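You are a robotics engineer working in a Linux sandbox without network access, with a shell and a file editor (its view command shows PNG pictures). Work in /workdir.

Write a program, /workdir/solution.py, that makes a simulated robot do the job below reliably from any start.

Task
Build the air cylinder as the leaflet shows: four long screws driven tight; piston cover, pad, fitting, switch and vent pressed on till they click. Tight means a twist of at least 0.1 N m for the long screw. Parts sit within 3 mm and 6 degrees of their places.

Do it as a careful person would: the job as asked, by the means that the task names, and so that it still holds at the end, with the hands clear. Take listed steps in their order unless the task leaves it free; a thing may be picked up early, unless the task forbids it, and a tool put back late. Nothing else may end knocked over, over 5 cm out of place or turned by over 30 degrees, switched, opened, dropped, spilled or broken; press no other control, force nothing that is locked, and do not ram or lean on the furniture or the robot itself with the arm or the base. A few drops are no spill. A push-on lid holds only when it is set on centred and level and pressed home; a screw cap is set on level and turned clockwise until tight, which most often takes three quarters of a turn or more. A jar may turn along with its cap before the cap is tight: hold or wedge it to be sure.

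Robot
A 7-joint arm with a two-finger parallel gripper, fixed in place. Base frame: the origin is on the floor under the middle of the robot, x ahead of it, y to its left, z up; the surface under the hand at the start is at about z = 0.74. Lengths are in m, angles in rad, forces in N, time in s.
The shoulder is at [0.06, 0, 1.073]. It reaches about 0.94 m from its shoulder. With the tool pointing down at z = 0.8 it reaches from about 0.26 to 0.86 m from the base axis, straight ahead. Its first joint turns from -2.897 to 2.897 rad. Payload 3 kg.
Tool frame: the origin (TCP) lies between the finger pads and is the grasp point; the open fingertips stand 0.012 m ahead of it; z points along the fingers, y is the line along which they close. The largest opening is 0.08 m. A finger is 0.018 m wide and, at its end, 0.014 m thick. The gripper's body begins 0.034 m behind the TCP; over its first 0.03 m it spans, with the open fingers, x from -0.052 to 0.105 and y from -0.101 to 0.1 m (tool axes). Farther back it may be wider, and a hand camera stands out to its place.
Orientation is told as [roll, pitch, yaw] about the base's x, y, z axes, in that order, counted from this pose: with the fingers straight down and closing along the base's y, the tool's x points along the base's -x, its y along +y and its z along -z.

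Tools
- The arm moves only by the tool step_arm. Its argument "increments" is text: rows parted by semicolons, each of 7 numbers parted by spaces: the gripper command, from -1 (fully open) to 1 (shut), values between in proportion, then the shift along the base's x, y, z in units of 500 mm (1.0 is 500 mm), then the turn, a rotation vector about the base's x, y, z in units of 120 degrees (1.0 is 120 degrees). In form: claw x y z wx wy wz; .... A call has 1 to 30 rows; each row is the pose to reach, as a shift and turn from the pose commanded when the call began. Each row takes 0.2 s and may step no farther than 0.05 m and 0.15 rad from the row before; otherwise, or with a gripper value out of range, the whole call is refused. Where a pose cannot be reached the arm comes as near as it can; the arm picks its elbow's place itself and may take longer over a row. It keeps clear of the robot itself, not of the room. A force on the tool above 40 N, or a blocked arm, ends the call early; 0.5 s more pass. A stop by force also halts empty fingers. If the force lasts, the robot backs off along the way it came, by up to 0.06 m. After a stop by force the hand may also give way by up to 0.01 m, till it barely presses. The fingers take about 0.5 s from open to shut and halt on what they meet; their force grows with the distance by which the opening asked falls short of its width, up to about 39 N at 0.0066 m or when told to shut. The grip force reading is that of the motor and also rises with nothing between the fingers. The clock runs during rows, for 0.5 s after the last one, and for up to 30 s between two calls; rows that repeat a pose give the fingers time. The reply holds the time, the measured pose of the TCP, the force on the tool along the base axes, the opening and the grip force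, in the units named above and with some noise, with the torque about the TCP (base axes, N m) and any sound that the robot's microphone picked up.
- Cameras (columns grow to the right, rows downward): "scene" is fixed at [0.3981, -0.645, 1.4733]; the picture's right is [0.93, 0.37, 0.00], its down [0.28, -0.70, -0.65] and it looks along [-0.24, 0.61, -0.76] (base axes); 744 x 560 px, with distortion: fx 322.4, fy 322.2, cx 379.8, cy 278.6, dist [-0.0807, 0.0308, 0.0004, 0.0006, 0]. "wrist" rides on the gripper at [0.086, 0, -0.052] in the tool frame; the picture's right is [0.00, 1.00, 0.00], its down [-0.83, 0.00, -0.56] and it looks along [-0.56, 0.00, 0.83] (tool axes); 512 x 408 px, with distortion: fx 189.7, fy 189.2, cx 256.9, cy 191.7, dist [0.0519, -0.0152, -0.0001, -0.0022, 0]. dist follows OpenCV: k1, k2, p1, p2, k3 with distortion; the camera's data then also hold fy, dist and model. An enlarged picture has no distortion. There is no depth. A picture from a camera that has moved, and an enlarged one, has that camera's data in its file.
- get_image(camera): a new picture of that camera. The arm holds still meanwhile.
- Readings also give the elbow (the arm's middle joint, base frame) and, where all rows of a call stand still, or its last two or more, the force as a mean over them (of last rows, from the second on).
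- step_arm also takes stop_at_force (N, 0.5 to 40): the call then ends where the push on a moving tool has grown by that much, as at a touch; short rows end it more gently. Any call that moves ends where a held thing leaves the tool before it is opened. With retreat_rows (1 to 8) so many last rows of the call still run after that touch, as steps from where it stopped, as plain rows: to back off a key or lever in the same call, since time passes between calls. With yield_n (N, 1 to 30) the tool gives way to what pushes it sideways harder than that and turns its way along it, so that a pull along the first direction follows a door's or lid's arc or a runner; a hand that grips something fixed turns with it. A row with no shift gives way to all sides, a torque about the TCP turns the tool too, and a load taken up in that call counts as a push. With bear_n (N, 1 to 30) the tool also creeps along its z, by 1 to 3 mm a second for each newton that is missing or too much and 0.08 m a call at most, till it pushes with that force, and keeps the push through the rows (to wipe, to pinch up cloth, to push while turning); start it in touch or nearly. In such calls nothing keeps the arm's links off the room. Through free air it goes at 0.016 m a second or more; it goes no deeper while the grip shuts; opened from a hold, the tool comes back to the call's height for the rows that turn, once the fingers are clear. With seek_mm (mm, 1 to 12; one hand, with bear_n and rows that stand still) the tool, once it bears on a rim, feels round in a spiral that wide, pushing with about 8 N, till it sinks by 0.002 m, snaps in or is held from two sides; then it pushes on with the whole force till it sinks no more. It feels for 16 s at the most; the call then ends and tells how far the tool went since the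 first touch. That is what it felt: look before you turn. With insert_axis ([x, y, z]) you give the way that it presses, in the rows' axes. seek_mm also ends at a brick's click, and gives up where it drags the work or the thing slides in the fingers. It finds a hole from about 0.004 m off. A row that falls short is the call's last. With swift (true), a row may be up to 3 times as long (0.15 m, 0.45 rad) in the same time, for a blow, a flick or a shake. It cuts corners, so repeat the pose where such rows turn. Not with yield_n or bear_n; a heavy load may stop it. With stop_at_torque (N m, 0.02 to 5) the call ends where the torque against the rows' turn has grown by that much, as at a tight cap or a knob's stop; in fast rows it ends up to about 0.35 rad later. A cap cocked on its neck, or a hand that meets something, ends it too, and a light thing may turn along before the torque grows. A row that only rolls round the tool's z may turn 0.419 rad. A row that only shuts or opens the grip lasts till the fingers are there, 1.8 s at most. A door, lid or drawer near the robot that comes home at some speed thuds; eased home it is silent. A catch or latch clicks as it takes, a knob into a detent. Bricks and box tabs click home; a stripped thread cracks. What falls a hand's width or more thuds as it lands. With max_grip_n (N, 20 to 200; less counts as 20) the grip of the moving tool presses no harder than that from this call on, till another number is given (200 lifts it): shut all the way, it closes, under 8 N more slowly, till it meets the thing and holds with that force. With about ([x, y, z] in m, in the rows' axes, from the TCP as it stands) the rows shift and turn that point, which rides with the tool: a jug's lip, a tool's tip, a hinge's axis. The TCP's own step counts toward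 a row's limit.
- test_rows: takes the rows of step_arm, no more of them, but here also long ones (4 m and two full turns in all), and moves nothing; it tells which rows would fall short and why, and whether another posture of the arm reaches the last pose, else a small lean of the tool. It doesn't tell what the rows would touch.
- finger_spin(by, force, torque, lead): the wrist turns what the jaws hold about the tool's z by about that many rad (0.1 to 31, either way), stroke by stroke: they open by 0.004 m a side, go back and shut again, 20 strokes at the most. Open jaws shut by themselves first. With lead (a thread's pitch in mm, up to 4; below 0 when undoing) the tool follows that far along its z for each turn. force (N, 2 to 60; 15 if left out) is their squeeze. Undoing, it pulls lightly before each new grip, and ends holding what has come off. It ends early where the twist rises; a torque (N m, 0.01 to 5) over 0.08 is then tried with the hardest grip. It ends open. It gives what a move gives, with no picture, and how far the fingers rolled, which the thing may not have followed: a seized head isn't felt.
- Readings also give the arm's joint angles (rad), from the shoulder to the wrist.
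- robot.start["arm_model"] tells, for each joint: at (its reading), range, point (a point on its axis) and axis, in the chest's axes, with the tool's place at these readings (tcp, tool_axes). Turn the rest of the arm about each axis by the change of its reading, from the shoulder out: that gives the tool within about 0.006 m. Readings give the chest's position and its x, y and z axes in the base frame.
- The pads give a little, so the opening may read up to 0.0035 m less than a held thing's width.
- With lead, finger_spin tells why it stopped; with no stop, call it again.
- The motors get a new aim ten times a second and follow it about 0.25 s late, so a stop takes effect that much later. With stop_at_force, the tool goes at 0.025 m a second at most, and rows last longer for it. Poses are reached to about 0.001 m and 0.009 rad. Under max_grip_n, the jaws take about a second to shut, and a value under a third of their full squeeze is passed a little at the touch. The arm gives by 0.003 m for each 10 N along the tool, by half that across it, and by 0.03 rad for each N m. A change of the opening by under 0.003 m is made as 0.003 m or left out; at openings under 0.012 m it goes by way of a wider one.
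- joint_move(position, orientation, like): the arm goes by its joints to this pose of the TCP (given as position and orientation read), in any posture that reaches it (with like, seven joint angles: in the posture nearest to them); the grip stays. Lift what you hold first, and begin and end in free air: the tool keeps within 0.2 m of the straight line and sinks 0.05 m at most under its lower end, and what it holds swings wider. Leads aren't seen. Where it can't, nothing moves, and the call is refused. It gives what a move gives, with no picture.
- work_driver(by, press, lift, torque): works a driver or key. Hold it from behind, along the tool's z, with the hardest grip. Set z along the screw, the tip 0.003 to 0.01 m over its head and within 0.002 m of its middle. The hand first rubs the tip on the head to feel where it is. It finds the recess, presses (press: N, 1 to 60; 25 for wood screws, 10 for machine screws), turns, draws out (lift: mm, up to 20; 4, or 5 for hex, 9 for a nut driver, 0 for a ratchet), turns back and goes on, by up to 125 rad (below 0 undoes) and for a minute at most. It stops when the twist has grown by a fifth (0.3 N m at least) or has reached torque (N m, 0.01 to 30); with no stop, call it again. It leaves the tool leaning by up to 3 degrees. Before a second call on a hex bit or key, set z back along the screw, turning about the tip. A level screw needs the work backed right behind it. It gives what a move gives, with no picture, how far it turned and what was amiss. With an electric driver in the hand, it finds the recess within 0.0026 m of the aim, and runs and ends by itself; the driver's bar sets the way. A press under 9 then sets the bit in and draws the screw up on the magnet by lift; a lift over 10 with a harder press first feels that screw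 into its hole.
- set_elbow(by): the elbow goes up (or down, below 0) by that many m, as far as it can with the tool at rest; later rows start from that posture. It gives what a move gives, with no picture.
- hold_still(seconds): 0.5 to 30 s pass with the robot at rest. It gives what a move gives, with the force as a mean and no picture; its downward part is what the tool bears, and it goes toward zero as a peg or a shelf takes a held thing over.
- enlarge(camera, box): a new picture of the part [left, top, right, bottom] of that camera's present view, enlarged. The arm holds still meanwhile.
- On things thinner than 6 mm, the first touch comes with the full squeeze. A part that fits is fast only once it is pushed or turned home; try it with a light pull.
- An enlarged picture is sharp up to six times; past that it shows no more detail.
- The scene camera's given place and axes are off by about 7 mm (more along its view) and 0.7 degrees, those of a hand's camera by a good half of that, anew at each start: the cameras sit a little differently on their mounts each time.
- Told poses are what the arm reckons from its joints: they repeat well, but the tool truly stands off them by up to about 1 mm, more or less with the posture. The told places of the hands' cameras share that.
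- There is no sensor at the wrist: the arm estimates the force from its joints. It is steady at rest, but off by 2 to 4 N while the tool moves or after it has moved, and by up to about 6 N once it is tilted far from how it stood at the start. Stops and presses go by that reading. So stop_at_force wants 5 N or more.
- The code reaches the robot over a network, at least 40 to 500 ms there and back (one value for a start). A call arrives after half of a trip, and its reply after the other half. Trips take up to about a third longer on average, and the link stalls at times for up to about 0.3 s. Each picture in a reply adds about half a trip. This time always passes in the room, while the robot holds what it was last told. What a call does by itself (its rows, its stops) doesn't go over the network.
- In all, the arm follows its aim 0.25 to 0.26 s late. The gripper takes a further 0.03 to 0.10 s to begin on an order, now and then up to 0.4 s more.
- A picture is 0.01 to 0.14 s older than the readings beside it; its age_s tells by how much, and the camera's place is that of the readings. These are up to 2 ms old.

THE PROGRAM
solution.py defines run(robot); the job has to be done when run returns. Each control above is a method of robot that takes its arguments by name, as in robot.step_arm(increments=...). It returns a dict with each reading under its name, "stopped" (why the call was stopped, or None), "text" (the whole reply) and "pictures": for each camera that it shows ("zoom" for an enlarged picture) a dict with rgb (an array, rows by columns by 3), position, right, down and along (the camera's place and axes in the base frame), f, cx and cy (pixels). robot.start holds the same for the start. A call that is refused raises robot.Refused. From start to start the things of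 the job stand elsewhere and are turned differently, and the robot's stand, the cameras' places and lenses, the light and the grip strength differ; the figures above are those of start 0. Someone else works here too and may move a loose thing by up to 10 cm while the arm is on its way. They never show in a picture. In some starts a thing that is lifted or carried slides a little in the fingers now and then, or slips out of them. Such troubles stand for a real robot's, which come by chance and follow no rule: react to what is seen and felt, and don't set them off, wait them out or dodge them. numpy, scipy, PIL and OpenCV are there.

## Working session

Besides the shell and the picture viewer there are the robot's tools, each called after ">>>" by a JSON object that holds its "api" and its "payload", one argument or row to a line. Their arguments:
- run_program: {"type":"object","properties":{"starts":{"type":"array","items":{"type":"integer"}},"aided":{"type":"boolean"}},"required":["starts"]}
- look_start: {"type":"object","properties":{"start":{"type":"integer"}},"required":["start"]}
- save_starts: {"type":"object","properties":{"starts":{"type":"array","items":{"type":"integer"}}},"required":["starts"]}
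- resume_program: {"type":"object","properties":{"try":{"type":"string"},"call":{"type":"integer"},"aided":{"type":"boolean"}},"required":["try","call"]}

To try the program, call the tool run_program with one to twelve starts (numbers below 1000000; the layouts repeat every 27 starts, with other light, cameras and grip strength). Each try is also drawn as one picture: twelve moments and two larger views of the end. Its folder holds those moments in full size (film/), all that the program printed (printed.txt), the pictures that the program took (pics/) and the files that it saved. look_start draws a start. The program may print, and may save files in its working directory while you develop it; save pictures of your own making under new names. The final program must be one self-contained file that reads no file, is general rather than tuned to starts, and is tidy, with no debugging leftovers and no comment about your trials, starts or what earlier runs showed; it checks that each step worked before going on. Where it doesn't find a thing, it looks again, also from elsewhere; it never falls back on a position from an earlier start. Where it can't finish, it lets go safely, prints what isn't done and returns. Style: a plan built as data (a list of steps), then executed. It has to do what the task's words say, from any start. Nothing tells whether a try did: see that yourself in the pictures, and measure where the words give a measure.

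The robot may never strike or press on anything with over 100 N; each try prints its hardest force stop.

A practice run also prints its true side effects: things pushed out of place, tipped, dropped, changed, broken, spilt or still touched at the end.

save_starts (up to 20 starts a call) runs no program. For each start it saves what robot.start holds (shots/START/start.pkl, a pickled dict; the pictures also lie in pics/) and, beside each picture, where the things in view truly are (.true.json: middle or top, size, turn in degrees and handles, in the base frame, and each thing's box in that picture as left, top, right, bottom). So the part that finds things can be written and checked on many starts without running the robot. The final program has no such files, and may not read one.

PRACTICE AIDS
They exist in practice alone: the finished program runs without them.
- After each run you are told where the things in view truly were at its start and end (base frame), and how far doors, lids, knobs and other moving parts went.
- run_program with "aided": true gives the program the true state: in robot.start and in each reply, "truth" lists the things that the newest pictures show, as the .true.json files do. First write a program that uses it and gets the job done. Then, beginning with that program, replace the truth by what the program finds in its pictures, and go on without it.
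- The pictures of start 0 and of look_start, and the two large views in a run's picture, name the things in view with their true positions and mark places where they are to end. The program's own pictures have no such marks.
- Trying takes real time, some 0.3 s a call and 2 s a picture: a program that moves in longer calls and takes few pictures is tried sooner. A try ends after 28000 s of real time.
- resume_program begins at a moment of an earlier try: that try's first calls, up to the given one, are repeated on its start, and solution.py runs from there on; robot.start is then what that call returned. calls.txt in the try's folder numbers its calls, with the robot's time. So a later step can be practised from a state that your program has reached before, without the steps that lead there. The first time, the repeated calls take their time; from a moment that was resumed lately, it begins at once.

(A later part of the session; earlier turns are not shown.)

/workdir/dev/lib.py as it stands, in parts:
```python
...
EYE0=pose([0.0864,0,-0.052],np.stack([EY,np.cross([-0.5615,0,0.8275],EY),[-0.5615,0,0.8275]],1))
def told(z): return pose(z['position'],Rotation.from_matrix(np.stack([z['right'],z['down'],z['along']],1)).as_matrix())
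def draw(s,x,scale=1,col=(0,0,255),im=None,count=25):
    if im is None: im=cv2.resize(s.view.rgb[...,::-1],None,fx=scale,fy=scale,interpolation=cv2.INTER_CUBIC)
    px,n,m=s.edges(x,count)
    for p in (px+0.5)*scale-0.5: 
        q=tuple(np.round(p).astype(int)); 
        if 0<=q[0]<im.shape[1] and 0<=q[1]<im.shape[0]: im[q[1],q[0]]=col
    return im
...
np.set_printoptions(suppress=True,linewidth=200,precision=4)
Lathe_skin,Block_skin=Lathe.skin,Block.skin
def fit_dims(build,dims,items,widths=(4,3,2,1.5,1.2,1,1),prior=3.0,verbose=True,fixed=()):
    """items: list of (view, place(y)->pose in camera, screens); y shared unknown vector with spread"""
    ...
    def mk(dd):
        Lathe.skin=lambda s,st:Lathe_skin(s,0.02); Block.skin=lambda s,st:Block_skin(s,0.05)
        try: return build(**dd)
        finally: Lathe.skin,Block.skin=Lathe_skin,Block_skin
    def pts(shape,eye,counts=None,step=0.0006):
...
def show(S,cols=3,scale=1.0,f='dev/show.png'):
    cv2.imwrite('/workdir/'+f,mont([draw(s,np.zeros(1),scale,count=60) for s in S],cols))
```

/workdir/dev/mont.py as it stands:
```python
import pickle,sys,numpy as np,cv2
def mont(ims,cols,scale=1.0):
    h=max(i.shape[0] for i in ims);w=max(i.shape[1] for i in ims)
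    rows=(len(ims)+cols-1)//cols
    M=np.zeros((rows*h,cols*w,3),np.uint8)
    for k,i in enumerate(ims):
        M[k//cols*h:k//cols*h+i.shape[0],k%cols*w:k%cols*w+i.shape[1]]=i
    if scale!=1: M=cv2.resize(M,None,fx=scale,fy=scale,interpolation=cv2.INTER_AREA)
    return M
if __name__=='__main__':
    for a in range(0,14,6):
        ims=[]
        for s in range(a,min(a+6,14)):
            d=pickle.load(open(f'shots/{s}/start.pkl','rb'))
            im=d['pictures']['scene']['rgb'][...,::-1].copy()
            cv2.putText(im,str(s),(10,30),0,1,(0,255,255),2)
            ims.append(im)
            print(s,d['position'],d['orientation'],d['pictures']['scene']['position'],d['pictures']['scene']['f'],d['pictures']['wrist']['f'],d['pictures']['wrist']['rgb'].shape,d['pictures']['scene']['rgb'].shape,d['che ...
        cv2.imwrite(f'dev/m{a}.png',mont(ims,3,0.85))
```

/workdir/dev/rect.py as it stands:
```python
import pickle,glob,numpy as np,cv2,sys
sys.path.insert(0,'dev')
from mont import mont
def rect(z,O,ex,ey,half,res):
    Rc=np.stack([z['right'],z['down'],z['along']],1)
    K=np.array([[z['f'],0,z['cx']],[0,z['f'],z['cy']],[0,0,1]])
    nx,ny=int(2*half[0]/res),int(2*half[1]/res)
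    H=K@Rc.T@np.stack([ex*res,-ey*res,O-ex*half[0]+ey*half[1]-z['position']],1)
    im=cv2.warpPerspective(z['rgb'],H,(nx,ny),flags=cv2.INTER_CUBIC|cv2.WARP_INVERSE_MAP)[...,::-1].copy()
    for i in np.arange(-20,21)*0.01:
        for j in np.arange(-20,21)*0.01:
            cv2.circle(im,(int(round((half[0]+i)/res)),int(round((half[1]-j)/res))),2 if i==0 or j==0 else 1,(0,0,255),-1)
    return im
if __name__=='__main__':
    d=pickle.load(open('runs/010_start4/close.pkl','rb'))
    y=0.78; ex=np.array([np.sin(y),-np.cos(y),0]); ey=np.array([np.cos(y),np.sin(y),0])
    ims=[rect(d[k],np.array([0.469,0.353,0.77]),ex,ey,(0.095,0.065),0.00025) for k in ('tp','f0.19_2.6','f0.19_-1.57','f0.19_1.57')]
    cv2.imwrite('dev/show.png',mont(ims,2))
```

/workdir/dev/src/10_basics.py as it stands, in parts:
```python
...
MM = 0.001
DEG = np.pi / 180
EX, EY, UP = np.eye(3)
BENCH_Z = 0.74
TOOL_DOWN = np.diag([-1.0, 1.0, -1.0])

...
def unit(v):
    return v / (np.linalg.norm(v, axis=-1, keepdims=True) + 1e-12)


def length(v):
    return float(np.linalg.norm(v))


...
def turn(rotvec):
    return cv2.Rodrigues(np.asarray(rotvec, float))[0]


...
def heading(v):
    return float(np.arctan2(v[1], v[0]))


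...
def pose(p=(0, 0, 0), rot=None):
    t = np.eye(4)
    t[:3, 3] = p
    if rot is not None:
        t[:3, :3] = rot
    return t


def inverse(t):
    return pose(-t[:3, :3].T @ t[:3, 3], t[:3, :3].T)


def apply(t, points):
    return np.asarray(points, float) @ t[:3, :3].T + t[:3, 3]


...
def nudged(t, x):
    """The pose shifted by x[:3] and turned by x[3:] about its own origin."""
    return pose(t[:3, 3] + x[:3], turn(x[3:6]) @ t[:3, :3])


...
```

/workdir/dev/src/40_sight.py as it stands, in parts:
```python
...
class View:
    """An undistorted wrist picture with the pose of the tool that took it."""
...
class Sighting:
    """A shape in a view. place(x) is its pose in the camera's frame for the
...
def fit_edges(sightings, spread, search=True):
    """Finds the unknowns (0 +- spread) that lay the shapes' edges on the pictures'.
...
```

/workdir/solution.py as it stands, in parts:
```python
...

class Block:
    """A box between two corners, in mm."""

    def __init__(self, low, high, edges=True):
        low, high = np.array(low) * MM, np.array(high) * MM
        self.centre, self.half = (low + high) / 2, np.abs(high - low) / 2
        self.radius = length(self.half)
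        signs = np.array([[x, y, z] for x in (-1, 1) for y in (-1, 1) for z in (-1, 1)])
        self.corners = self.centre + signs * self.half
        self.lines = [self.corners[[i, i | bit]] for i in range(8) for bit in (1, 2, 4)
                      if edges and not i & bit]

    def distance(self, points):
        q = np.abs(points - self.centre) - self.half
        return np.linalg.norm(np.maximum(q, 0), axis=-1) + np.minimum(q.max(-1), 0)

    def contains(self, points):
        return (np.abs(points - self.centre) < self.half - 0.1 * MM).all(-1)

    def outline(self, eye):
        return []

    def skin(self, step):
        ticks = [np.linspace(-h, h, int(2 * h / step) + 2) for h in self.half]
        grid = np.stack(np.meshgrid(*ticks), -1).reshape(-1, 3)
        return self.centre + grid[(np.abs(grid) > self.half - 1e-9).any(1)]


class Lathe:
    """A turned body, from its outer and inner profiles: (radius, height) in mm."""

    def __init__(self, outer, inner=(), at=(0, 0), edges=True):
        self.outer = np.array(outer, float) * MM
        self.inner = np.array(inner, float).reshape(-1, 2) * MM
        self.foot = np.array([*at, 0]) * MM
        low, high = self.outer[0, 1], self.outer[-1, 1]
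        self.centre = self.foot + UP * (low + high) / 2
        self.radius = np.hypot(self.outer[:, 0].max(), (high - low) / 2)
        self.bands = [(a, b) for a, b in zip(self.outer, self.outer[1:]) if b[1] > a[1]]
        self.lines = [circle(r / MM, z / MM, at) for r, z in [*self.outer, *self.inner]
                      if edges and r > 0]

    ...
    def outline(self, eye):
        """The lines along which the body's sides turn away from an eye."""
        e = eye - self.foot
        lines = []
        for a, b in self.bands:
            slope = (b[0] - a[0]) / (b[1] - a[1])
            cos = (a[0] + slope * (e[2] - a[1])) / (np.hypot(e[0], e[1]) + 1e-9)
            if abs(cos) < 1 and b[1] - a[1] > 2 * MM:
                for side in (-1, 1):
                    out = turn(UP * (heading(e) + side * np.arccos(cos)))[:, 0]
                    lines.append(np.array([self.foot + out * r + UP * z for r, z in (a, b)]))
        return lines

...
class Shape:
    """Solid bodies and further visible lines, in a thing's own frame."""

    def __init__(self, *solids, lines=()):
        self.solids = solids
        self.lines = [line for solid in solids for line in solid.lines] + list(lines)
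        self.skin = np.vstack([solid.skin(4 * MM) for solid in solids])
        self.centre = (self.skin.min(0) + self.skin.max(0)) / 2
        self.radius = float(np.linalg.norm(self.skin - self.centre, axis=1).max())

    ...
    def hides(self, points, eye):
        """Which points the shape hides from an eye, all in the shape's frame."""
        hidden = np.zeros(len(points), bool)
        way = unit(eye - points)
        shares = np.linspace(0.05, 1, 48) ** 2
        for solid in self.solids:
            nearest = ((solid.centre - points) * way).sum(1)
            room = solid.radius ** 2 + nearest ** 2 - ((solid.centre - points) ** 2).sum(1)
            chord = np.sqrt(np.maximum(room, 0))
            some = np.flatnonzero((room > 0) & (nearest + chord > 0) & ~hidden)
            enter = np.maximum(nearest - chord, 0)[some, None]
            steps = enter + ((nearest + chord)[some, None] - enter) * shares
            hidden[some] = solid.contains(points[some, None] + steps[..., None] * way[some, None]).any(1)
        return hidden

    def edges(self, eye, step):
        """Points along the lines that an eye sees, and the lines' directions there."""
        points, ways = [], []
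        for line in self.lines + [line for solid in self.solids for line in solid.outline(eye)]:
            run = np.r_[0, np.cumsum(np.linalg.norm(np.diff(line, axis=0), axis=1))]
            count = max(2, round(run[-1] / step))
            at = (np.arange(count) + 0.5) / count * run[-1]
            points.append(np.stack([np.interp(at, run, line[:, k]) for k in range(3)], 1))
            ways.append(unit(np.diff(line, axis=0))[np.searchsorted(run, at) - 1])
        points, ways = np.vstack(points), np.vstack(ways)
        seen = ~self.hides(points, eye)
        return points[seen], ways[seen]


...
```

View /workdir/dev/show.png

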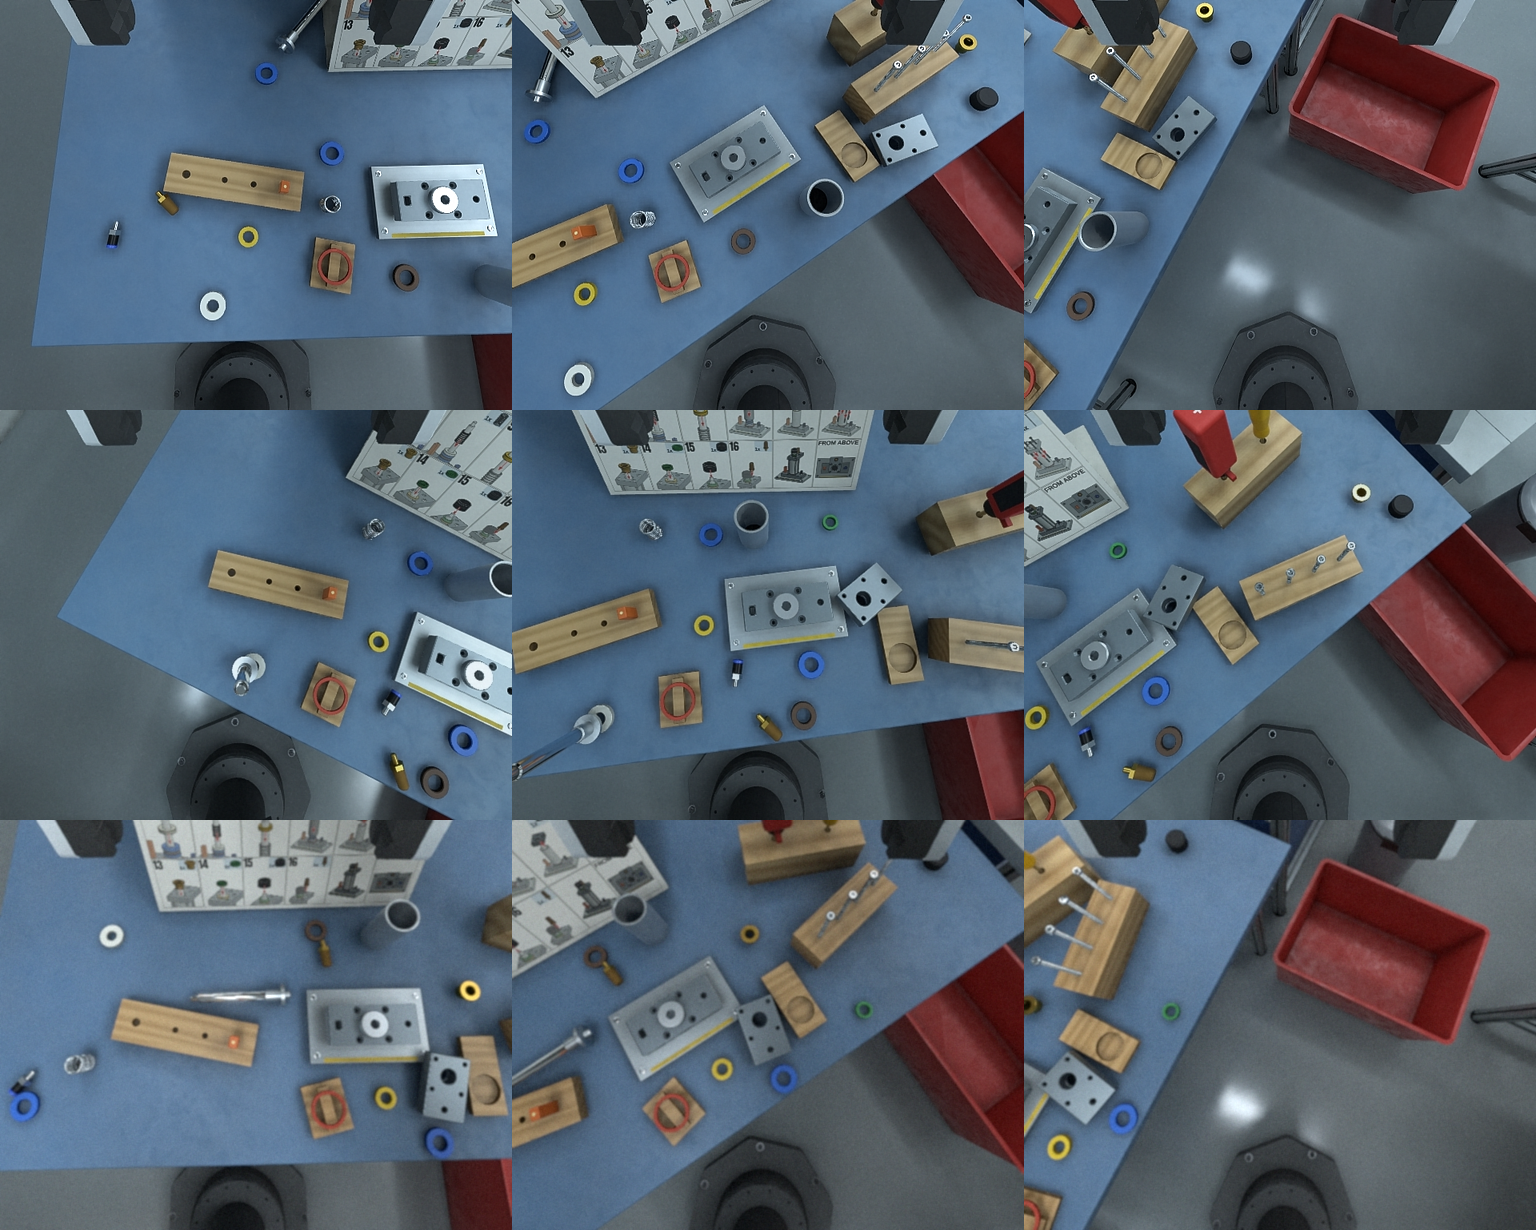

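View /workdir/dev/show2.png

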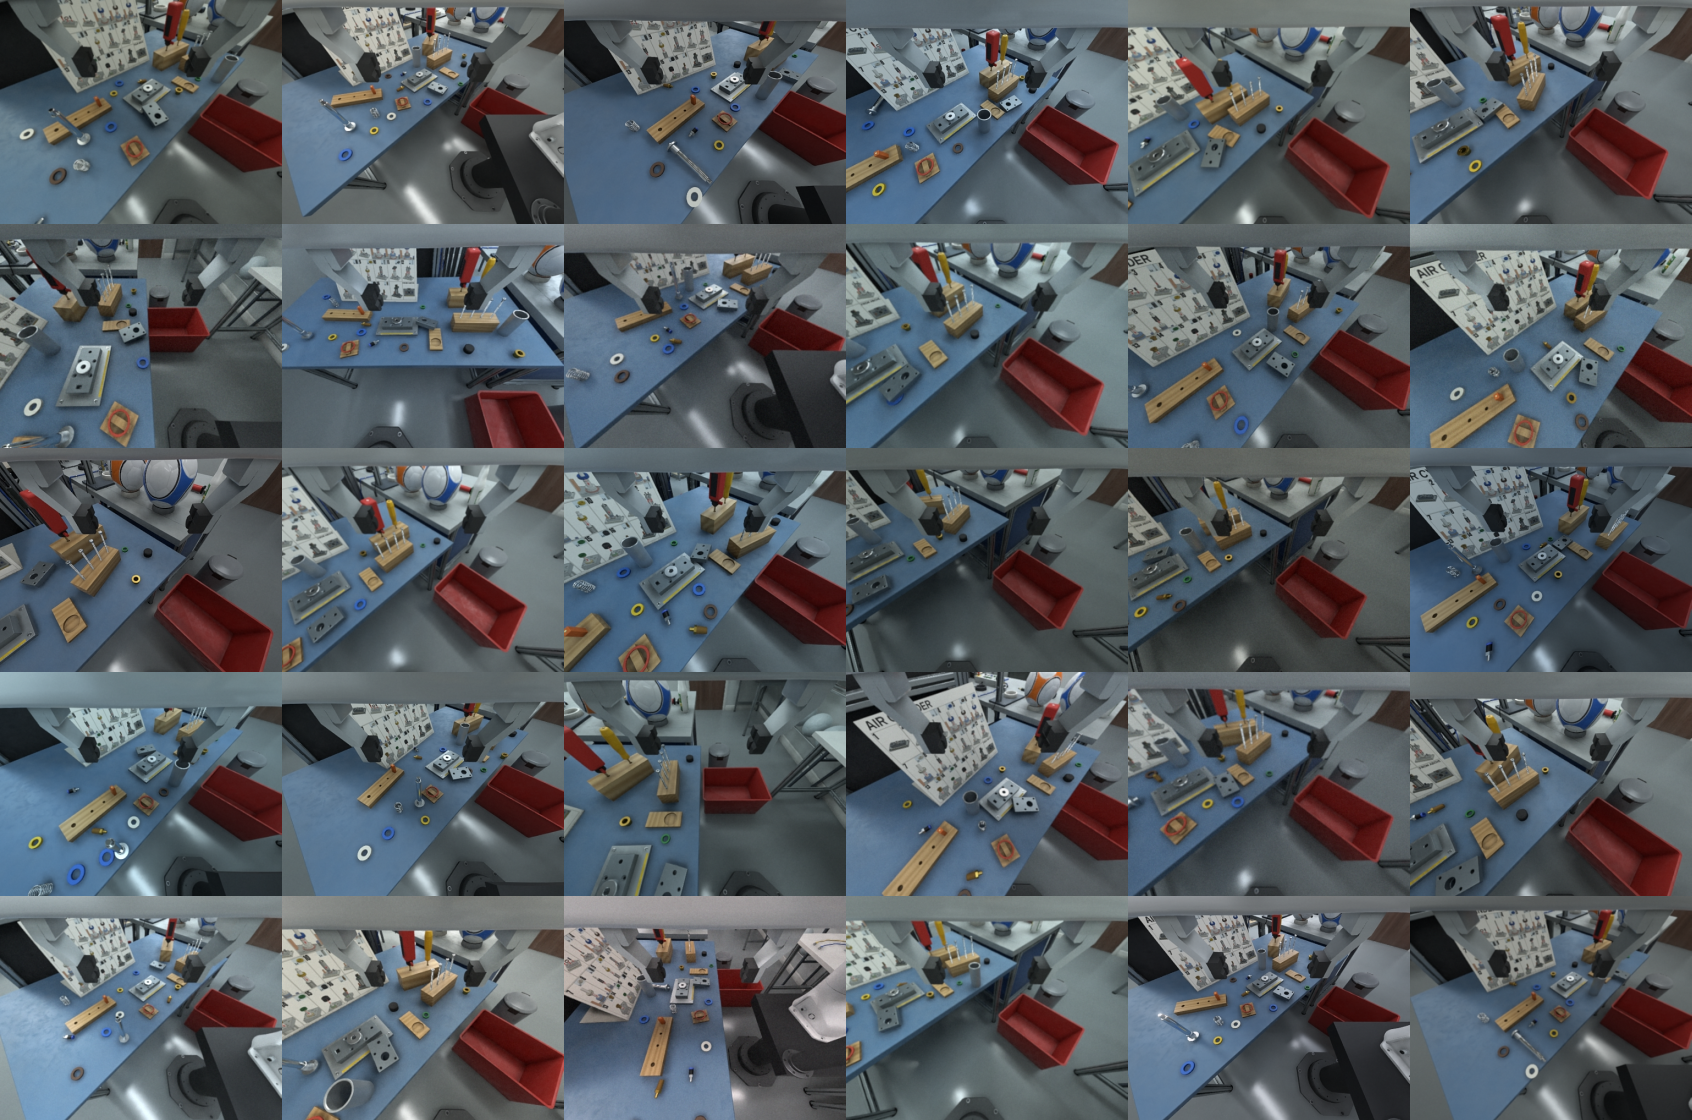

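```bash
cd /workdir && python3 - <<'E'
import pickle,cv2,sys,numpy as np
sys.path.insert(0,'dev')
from mont import mont
d=pickle.load(open('runs/007_start4/close.pkl','rb')); print(list(d))
ims=[]
for k in d:
    if any(n in k for n in ('spring','fit','vent','rod','barrel')):
        im=d[k]['rgb'][::-1,::-1,::-1].copy(); cv2.putText(im,k,(5,20),0,0.7,(0,255,255),2); ims.append(im)
cv2.imwrite('dev/show.png',mont(ims[:9],3))
E
cat dev/cal3.py
```

```text
['fix', 'fix2', 'fix3', 'cap', 'gasket', 'gasket2', 'switch', 'switch2', 'rod', 'vent', 'spring', 'magnet', 'fitting', 'barrel', 'drivers', 'screws', 'bush', 'pad']
from lib import *
eye,F=pickle.load(open('dev/eye4.pkl','rb'))
d=pickle.load(open('runs/010_start4/close.pkl','rb'))
d.update({'o_'+k:v for k,v in pickle.load(open('runs/007_start4/close.pkl','rb')).items()})
def part(keys,build,dims,T,spread,**kw):
    V=[View(d[k],told(d[k])@inverse(EYE0),0.08) for k in keys]
    S=[Sighting(v,build(**dims),lambda x,v=v:inverse(v.tool@eye)@nudged(T,x)) for v in V]
    x,sup=fit_edges(S,spread); T2=nudged(T,x)
    dims,y,S=fit_dims(build,dims,([(v,lambda y,v=v:inverse(v.tool@eye)@nudged(T2,y),[]) for v in V],spread),**kw)
    T3=nudged(T2,y)
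    print('   ',keys[0],T3[:3,3],'z',T3[:3,2],'yaw',heading(T3[:3,0])/DEG); return S
def Y(p,yaw=0): return pose(np.array(p)+[0.0008,-0.0012,0],turn(UP*yaw*DEG))
if __name__=='__main__':
    sp=[.001,.001,.0002,1e-4,1e-4,1e-4]
    S=part(['o_rod'],lambda s,sr,f,fr,h,hr,r,t,tr,top:Shape(Lathe([(sr-1,0),(sr,1),(sr,s),(fr,s),(fr,f),(hr,f),(hr,h-1),(hr-1,h),(r,h),(r,t-1),(r-1,t),(tr,t),(tr,top-1),(tr-1,top)])),dict(s=8,sr=5.8,f=13,fr=18.5,h=37,hr=10,r=8,t=142,tr=5,top=156),Y([.427,.562,.74]),sp,fixed=('s','sr'))
    S+=part(['o_barrel'],lambda r,i,h,b,l:Shape(Lathe([(r,0),(r,h-b),(r-b,h)],[(i,0),(i,h-l),(i+l,h)])),dict(r=24,i=20,h=100,b=.5,l=1),Y([.642,.386,.74]),sp)
    S+=part(['o_spring'],lambda r,i,h:Shape(Lathe([(r,0),(r,h)],[(i,0),(i,h)])),dict(r=13,i=11,h=40),Y([.067,.602,.74]),sp)
    S+=part(['o_gasket','o_gasket2'],lambda r,i,h:Shape(Lathe([(r,0),(r,h)],[(i,0),(i,h)])),dict(r=25,i=20.5,h=4),Y([.338,.429,.756]),[.001,.001,.001,1e-4,1e-4,1e-4])
    S+=part(['o_switch2','o_switch'],lambda a,b,h:Shape(Block((-a,-b,12),(a,b,h))),dict(a=6,b=8,h=54),Y([.301,.524,.748],-53),[.001,.001,.0002,1e-4,1e-4,.02])
    def cap(a,y0,y1,t,hx,hr,cr,vy,vr): return Shape(Block((-a,y0,0),(a,y1,t)),lines=[circle(hr,t,(x,y)) for x in(-hx,hx) for y in(-hx,hx)]+[circle(cr,t),circle(vr,t,(0,vy))])
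    S+=part(['cap0','cap1','o_cap'],cap,dict(a=29,y0=-29,y1=60,t=16,hx=21,hr=4,cr=12,vy=48,vr=5),nudged(Y([.485+.0155,.201,.747],88),np.array([0,0,0,0,-.14,0])),[.002,.002,.002,.05,.05,.03])
    def lying(p,a): return pose(p,np.stack([np.cross(UP,[np.cos(a),np.sin(a),0]),UP,[np.cos(a),np.sin(a),0]],1))
    def vent(sr,s,hr,h,r,r2,t,b): return Shape(Lathe([(sr-1,0),(sr,1),(sr,s),(hr,s),(hr,h),(r,h),(r2,t-b),(r2-b,t)]))
    a=0.78-0.57
    S+=part(['o_vent'],vent,dict(sr=3.9,s=11,hr=9.8,h=17,r=8.5,r2=7.5,t=44,b=2),lying(np.array([.1888,.5358,.7485])-.022*np.array([np.cos(a),np.sin(a),0]),a),[.001,.001,.0003,.01,.01,.05])
    def fit(sr,s,hr,h,r,c,t,r2): return Shape(Lathe([(sr-1,0),(sr,1),(sr,s),(hr,s),(hr,h),(r,h),(r,c),(r2,c),(r2,t)]))
    a=0.78-0.72
    S+=part(['o_fitting','o_fix3'],fit,dict(sr=3.9,s=11,hr=9,h=17,r=7.5,c=34,t=38,r2=7.5),lying(np.array([.5218,.4538,.748])-.019*np.array([np.cos(a),np.sin(a),0]),a),[.001,.001,.0003,.01,.01,.05])
    show(S,4,0.9)
```

View /workdir/dev/show.png

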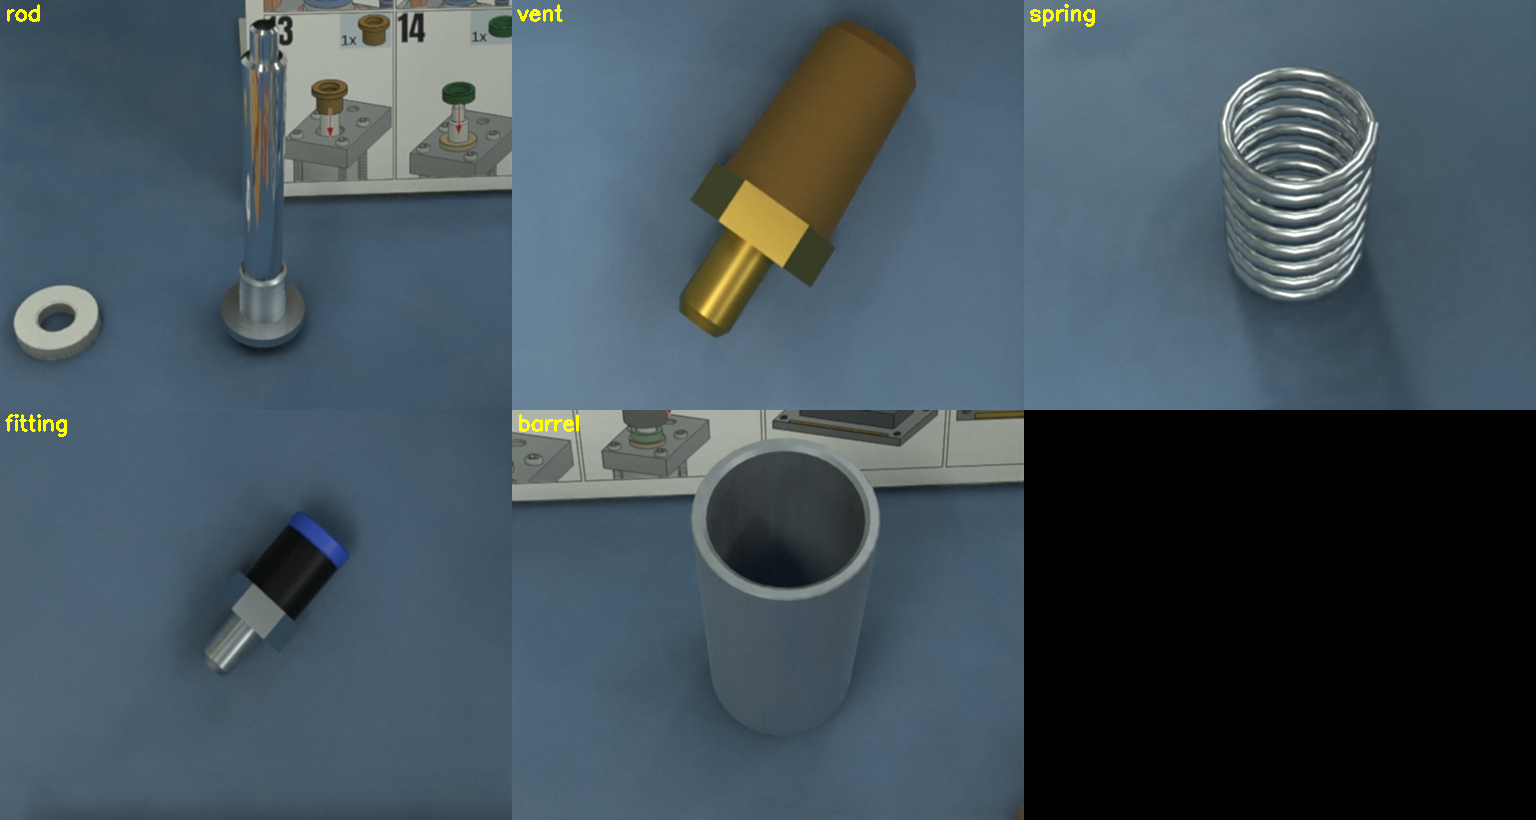

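```bash
cd /workdir
cat > dev/src/20_shapes.py <<'E'
# ---------------------------------------------------------------- shapes

class Block:
    """A box between two corners, in mm."""

    def __init__(self, paint, low, high, edges=True):
        self.paint = paint
        low, high = np.array(low) * MM, np.array(high) * MM
        self.centre, self.half = (low + high) / 2, np.abs(high - low) / 2
        self.radius = length(self.half)
        signs = np.array([[x, y, z] for x in (-1, 1) for y in (-1, 1) for z in (-1, 1)])
        self.corners = self.centre + signs * self.half
        self.lines = [self.corners[[i, i | bit]] for i in range(8) for bit in (1, 2, 4)
                      if edges and not i & bit]

    def distance(self, points):
        q = np.abs(points - self.centre) - self.half
        return np.linalg.norm(np.maximum(q, 0), axis=-1) + np.minimum(q.max(-1), 0)

    def contains(self, points):
        return (np.abs(points - self.centre) < self.half - 0.1 * MM).all(-1)

    def outline(self, eye):
        return []

    def skin(self):
        step = max(SKIN_STEP, self.radius / 25)
        ticks = [np.linspace(-h, h, int(2 * h / step) + 2) for h in self.half]
        grid = np.stack(np.meshgrid(*ticks), -1).reshape(-1, 3)
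        return self.centre + grid[(np.abs(grid) > self.half - 1e-9).any(1)]


class Lathe:
    """A turned body, from its outer and inner profiles: (radius, height) in mm."""

    def __init__(self, paint, outer, inner=(), edges=True):
        self.paint = paint
        self.outer = np.array(outer, float) * MM
        self.inner = np.array(inner, float).reshape(-1, 2) * MM
        low, high = self.outer[0, 1], self.outer[-1, 1]
        self.centre = UP * (low + high) / 2
        self.radius = np.hypot(self.outer[:, 0].max(), (high - low) / 2)
        self.bands = [(a, b) for a, b in zip(self.outer, self.outer[1:]) if b[1] > a[1]]
        self.lines = [circle(r / MM, z / MM) for r, z in [*self.outer, *self.inner] if edges]

    def distance(self, points):
        """The distance from the body with its bore filled."""
        r, z = np.hypot(points[..., 0], points[..., 1]), points[..., 2]
        gaps = []
        for a, b in self.bands:
            side, end = r - max(a[0], b[0]), np.maximum(a[1] - z, z - b[1])
            gaps.append(np.hypot(np.maximum(side, 0), np.maximum(end, 0))
                        + np.minimum(np.maximum(side, end), 0))
        return np.min(gaps, 0)

    def contains(self, points):
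        r, z = np.hypot(points[..., 0], points[..., 1]), points[..., 2]
        slack = 0.1 * MM
        inside = (z > self.outer[0, 1] + slack) & (z < self.outer[-1, 1] - slack)
        for dz in (-slack / 2, slack / 2):
            inside &= r < np.interp(z + dz, self.outer[:, 1], self.outer[:, 0]) - slack
            if len(self.inner):
                inside &= r > np.interp(z + dz, self.inner[:, 1], self.inner[:, 0]) + slack
        return inside

    def outline(self, eye):
        """The lines along which the body's sides turn away from an eye."""
        lines = []
        for a, b in self.bands:
            slope = (b[0] - a[0]) / (b[1] - a[1])
            cos = (a[0] + slope * (eye[2] - a[1])) / (np.hypot(eye[0], eye[1]) + 1e-9)
            if abs(cos) < 1 and b[1] - a[1] > 2 * MM:
                for side in (-1, 1):
                    out = turn(UP * (heading(eye) + side * np.arccos(cos)))[:, 0]
                    lines.append(np.array([out * r + UP * z for r, z in (a, b)]))
        return lines

    def skin(self):
        bore = self.inner if len(self.inner) else self.outer[[0, -1]] * [0, 1]
        rim = np.vstack([bore[:1], self.outer, bore[::-1] if len(self.inner) else bore[1:]])
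        rings = []
        for a, b in zip(rim, rim[1:]):
            for r, z in np.linspace(a, b, int(length(b - a) / SKIN_STEP) + 2)[:-1]:
                phi = np.linspace(0, 2 * np.pi, int(2 * np.pi * r / SKIN_STEP) + 2)[:-1]
                rings.append(np.stack([r * np.cos(phi), r * np.sin(phi), z + 0 * phi], 1))
        return np.vstack(rings)


class Coil(Lathe):
    """A wire spring, in mm. Its outline is that of the wire, and it hides nothing."""

    def __init__(self, paint, radius, wire, height, turns):
        super().__init__(paint, [(radius + wire, 0), (radius + wire, height)],
                         [(radius - wire, 0), (radius - wire, height)], edges=False)
        share = np.linspace(0, 1, 200)
        phi = 2 * np.pi * turns * share
        self.path = MM * np.stack([radius * np.cos(phi), radius * np.sin(phi), wire + share * (height - 2 * wire)], 1)
        self.wire = wire * MM

    def contains(self, points):
        return np.zeros(points.shape[:-1], bool)

    def outline(self, eye):
        side = self.wire * unit(np.cross(np.gradient(self.path, axis=0), eye - self.path))
        return [self.path + side, self.path - side]


def circle(radius, z, at=(0, 0)):
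    phi = np.linspace(0, 2 * np.pi, 97)
    return MM * np.stack([at[0] + radius * np.cos(phi), at[1] + radius * np.sin(phi), z + 0 * phi], 1)


def rectangle(x0, y0, x1, y1, z):
    corners = MM * np.array([[x0, y0, z], [x1, y0, z], [x1, y1, z], [x0, y1, z]])
    return [corners[[i, (i + 1) % 4]] for i in range(4)]


def ring(paint, outer, inner, height, bevel=1.0, lead=1.0):
    ro, ri = outer / 2, inner / 2
    side = [(ro - bevel, 0), (ro, bevel), (ro, height - bevel), (ro - bevel, height)]
    bore = [(ri + lead, 0), (ri, lead), (ri, height - lead), (ri + lead, height)]
    return Lathe(paint, side if bevel else side[1:3], bore if lead else bore[1:3])


class Shape:
    """Solid bodies and further visible lines, in a thing's own frame."""

    def __init__(self, *solids, lines=()):
        self.solids = solids
        self.lines = [line for solid in solids for line in solid.lines] + list(lines)
        skins = [solid.skin() for solid in solids]
        self.skin = np.vstack(skins)
        self.paints = np.repeat([solid.paint for solid in solids], [len(skin) for skin in skins])
        self.centre = (self.skin.min(0) + self.skin.max(0)) / 2
        self.radius = float(np.linalg.norm(self.skin - self.centre, axis=1).max())

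    def distance(self, points):
        return np.min([solid.distance(points) for solid in self.solids], 0)

    def hides(self, points, eye):
        """Which points the shape hides from an eye, all in the shape's frame."""
        hidden = np.zeros(len(points), bool)
        way = unit(eye - points)
        shares = np.linspace(0.05, 1, 48) ** 2
        for solid in self.solids:
            nearest = ((solid.centre - points) * way).sum(1)
            room = solid.radius ** 2 + nearest ** 2 - ((solid.centre - points) ** 2).sum(1)
            chord = np.sqrt(np.maximum(room, 0))
            some = np.flatnonzero((room > 0) & (nearest + chord > 0) & ~hidden)
            if len(some):
                hidden[some] = solid.crossed(points[some], way[some], nearest[some], chord[some])
        return hidden

    def edges(self, eye, step):
        """Points along the lines that an eye sees, and the lines' directions there."""
        points, ways = [], []
        for line in self.lines + [line for solid in self.solids for line in solid.outline(eye)]:
            run = np.r_[0, np.cumsum(np.linalg.norm(np.diff(line, axis=0), axis=1))]
            count = max(2, round(run[-1] / step))
            at = (np.arange(count) + 0.5) / count * run[-1]
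            points.append(np.stack([np.interp(at, run, line[:, k]) for k in range(3)], 1))
            ways.append(unit(np.diff(line, axis=0))[np.searchsorted(run, at) - 1])
        points, ways = np.vstack(points), np.vstack(ways)
        seen = ~self.hides(points, eye)
        return points[seen], ways[seen]


E
python3 - <<'E'
import re
s=open('/workdir/dev/src/20_shapes.py').read()
# exact ray tests: slabs for blocks, samples inside the bounding cylinder's slab for turned bodies
s=s.replace('''    def contains(self, points):
        return (np.abs(points - self.centre) < self.half - 0.1 * MM).all(-1)
''','''    def hides(self, points, way):
        enter, leave = box_crossing(points - self.centre, way, self.half - 0.1 * MM)
        return leave > np.maximum(enter, 0)
''')
s=s.replace('''        self.radius = np.hypot(self.outer[:, 0].max(), (high - low) / 2)
''','''        self.half = np.array([self.outer[:, 0].max(), self.outer[:, 0].max(), (high - low) / 2])
''')
s=s.replace('''    def outline(self, eye):
        """The lines along''','''    def hides(self, points, way):
        enter, leave = box_crossing(points - self.centre, way, self.half)
        enter = np.maximum(enter, 0)
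        hidden = leave > enter
        steps = enter[hidden, None] + (leave - enter)[hidden, None] * np.linspace(0.05, 1, 32) ** 2
        hidden[hidden] = self.contains(points[hidden, None] + steps[..., None] * way[hidden, None]).any(1)
        return hidden

    def outline(self, eye):
        """The lines along''')
s=s.replace('''    def contains(self, points):
        return np.zeros(points.shape[:-1], bool)
''','''    def hides(self, points, way):
        return np.zeros(len(points), bool)
''')
a=s.index('        hidden = np.zeros(len(points), bool)\n        way'); b=s.index('    def edges(self, eye, step)')
s=s[:a]+'''        way = unit(eye - points)
        return np.any([solid.hides(points, way) for solid in self.solids], 0)

'''+s[b:]
s=s.replace('''        self.radius = length(self.half)
''','').replace('self.radius / 25','length(self.half) / 25')
s=s.replace('''class Block:''','''def box_crossing(points, way, half):
    """How far from the points lines along way enter and leave a box about the origin."""
    rate = 1 / np.where(np.abs(way) < 1e-9, 1e-9, way)
    middle, span = -points * rate, half * np.abs(rate)
    return (middle - span).max(-1), (middle + span).min(-1)


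class Block:''',1)
open('/workdir/dev/src/20_shapes.py','w').write(s)
s=open('/workdir/dev/src/10_basics.py').read()
s=s.replace('TOOL_DOWN =','SKIN_STEP = 4 * MM\nTOOL_DOWN =')
open('/workdir/dev/src/10_basics.py','w').write(s)
s=open('/workdir/dev/lib.py').read()
s=s.replace('''Lathe_skin,Block_skin=Lathe.skin,Block.skin\n''','').replace('''        Lathe.skin=lambda s,st:Lathe_skin(s,0.02); Block.skin=lambda s,st:Block_skin(s,0.05)
        try: return build(**dd)
        finally: Lathe.skin,Block.skin=Lathe_skin,Block_skin''','''        global SKIN_STEP
        SKIN_STEP=0.03
        try: return build(**dd)
        finally: SKIN_STEP=0.004''')
open('/workdir/dev/lib.py','w').write(s)
E
cat > dev/cal6.py <<'E'
from lib import *
eye,F=pickle.load(open('dev/eye4.pkl','rb'))
d=pickle.load(open('runs/007_start4/close.pkl','rb')); d.update(pickle.load(open('runs/012_start4/close.pkl','rb')));d.update({'n'+k:v for k,v in pickle.load(open('runs/010_start4/close.pkl','rb')).items()})
V={k:View(z,told(z)@inverse(EYE0),0.08) for k,z in d.items() if 'rgb' in z}
v=V['spring']; R=[]
for turns in (7,7.5,8,8.5,9):
  for hand in (1,-1):
    for yaw in np.arange(0,360,45):
        sh=Shape(Coil('steel',11.5,1,39,turns*hand)); T=pose([.0678,.6008,.74],turn(UP*yaw*DEG))
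        x,sup=fit_edges([Sighting(v,sh,lambda x:inverse(v.tool@eye)@nudged(T,x))],[.001,.001,.0003,1e-4,1e-4,.3]); R.append((round(sup,3),turns*hand,yaw,x))
R.sort(key=lambda r:-r[0])
for r in R[:8]: print(r)
_,turns,yaw,x=R[0]; T=nudged(pose([.0678,.6008,.74],turn(UP*yaw*DEG)),x)
dims,y,S=fit_dims(lambda r,w,h,n:Shape(Coil('steel',r,w,h,n)),dict(r=11.5,w=1,h=39,n=turns),([(v,lambda y:inverse(v.tool@eye)@nudged(T,y),[])],[.001,.001,.0003,1e-4,1e-4,.3]),widths=(2,2,1.5,1.5,1.2,1),prior=1.)
print(nudged(T,y)[:3,3],heading(nudged(T,y)[:3,0])/DEG)
im=draw(S[0],np.zeros(1),2,count=100)
from rect import rect
def fix(z):
    c=z and told(z)@inverse(EYE0)@eye; return dict(z,position=c[:3,3],right=c[:3,0],down=c[:3,1],along=c[:3,2],cx=z['cx']-.5,cy=z['cy']-.5)
ims=[rect(fix(d[k]),apply(F,[-.05,0,.034]),F[:3,0],F[:3,1],(0.0125,0.0125),0.00006) for k in ('hz0.8','nlow','nf0.1_0','nf0.19_1.57','nf0.19_-1.57','ntp')]
cv2.imwrite('dev/show.png',mont([im[100:100+416*1+200,300:300+416][:416],im[300:716,300:716]]+ims,4))
E
python3 dev/cal6.py
```

```text
(0.415, 7, np.int64(315), array([ 0.0005,  0.0011,  0.0001, -0.    ,  0.    , -0.    ]))
(0.412, 7, np.int64(90), array([-0.0003,  0.0007,  0.    , -0.    ,  0.    ,  0.0139]))
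(0.409, 7, np.int64(135), array([-0.    ,  0.0008,  0.    , -0.    ,  0.    , -0.0267]))
(0.404, 7.5, np.int64(90), array([-0.0001,  0.0009,  0.0001, -0.    ,  0.    , -0.0379]))
(0.403, -7, np.int64(315), array([-0.0004,  0.0012, -0.    ,  0.    , -0.    , -0.0079]))
(0.4, 9, np.int64(45), array([ 0.0004,  0.0015,  0.0001, -0.    ,  0.    , -0.0077]))
(0.392, 7.5, np.int64(180), array([ 0.0004,  0.0014,  0.0002,  0.    ,  0.    , -0.0523]))
(0.39, 7.5, np.int64(225), array([0.0007, 0.0018, 0.0001, 0.    , 0.    , 0.0009]))
sup 0.45 r=11.54(0.08) w=0.96(0.06) h=39.10(0.47) n=7.01(0.04) | y [-0.03  0.03  0.    0.    0.    6.44]
[0.0682 0.602  0.7401] -44.632010703662814
```

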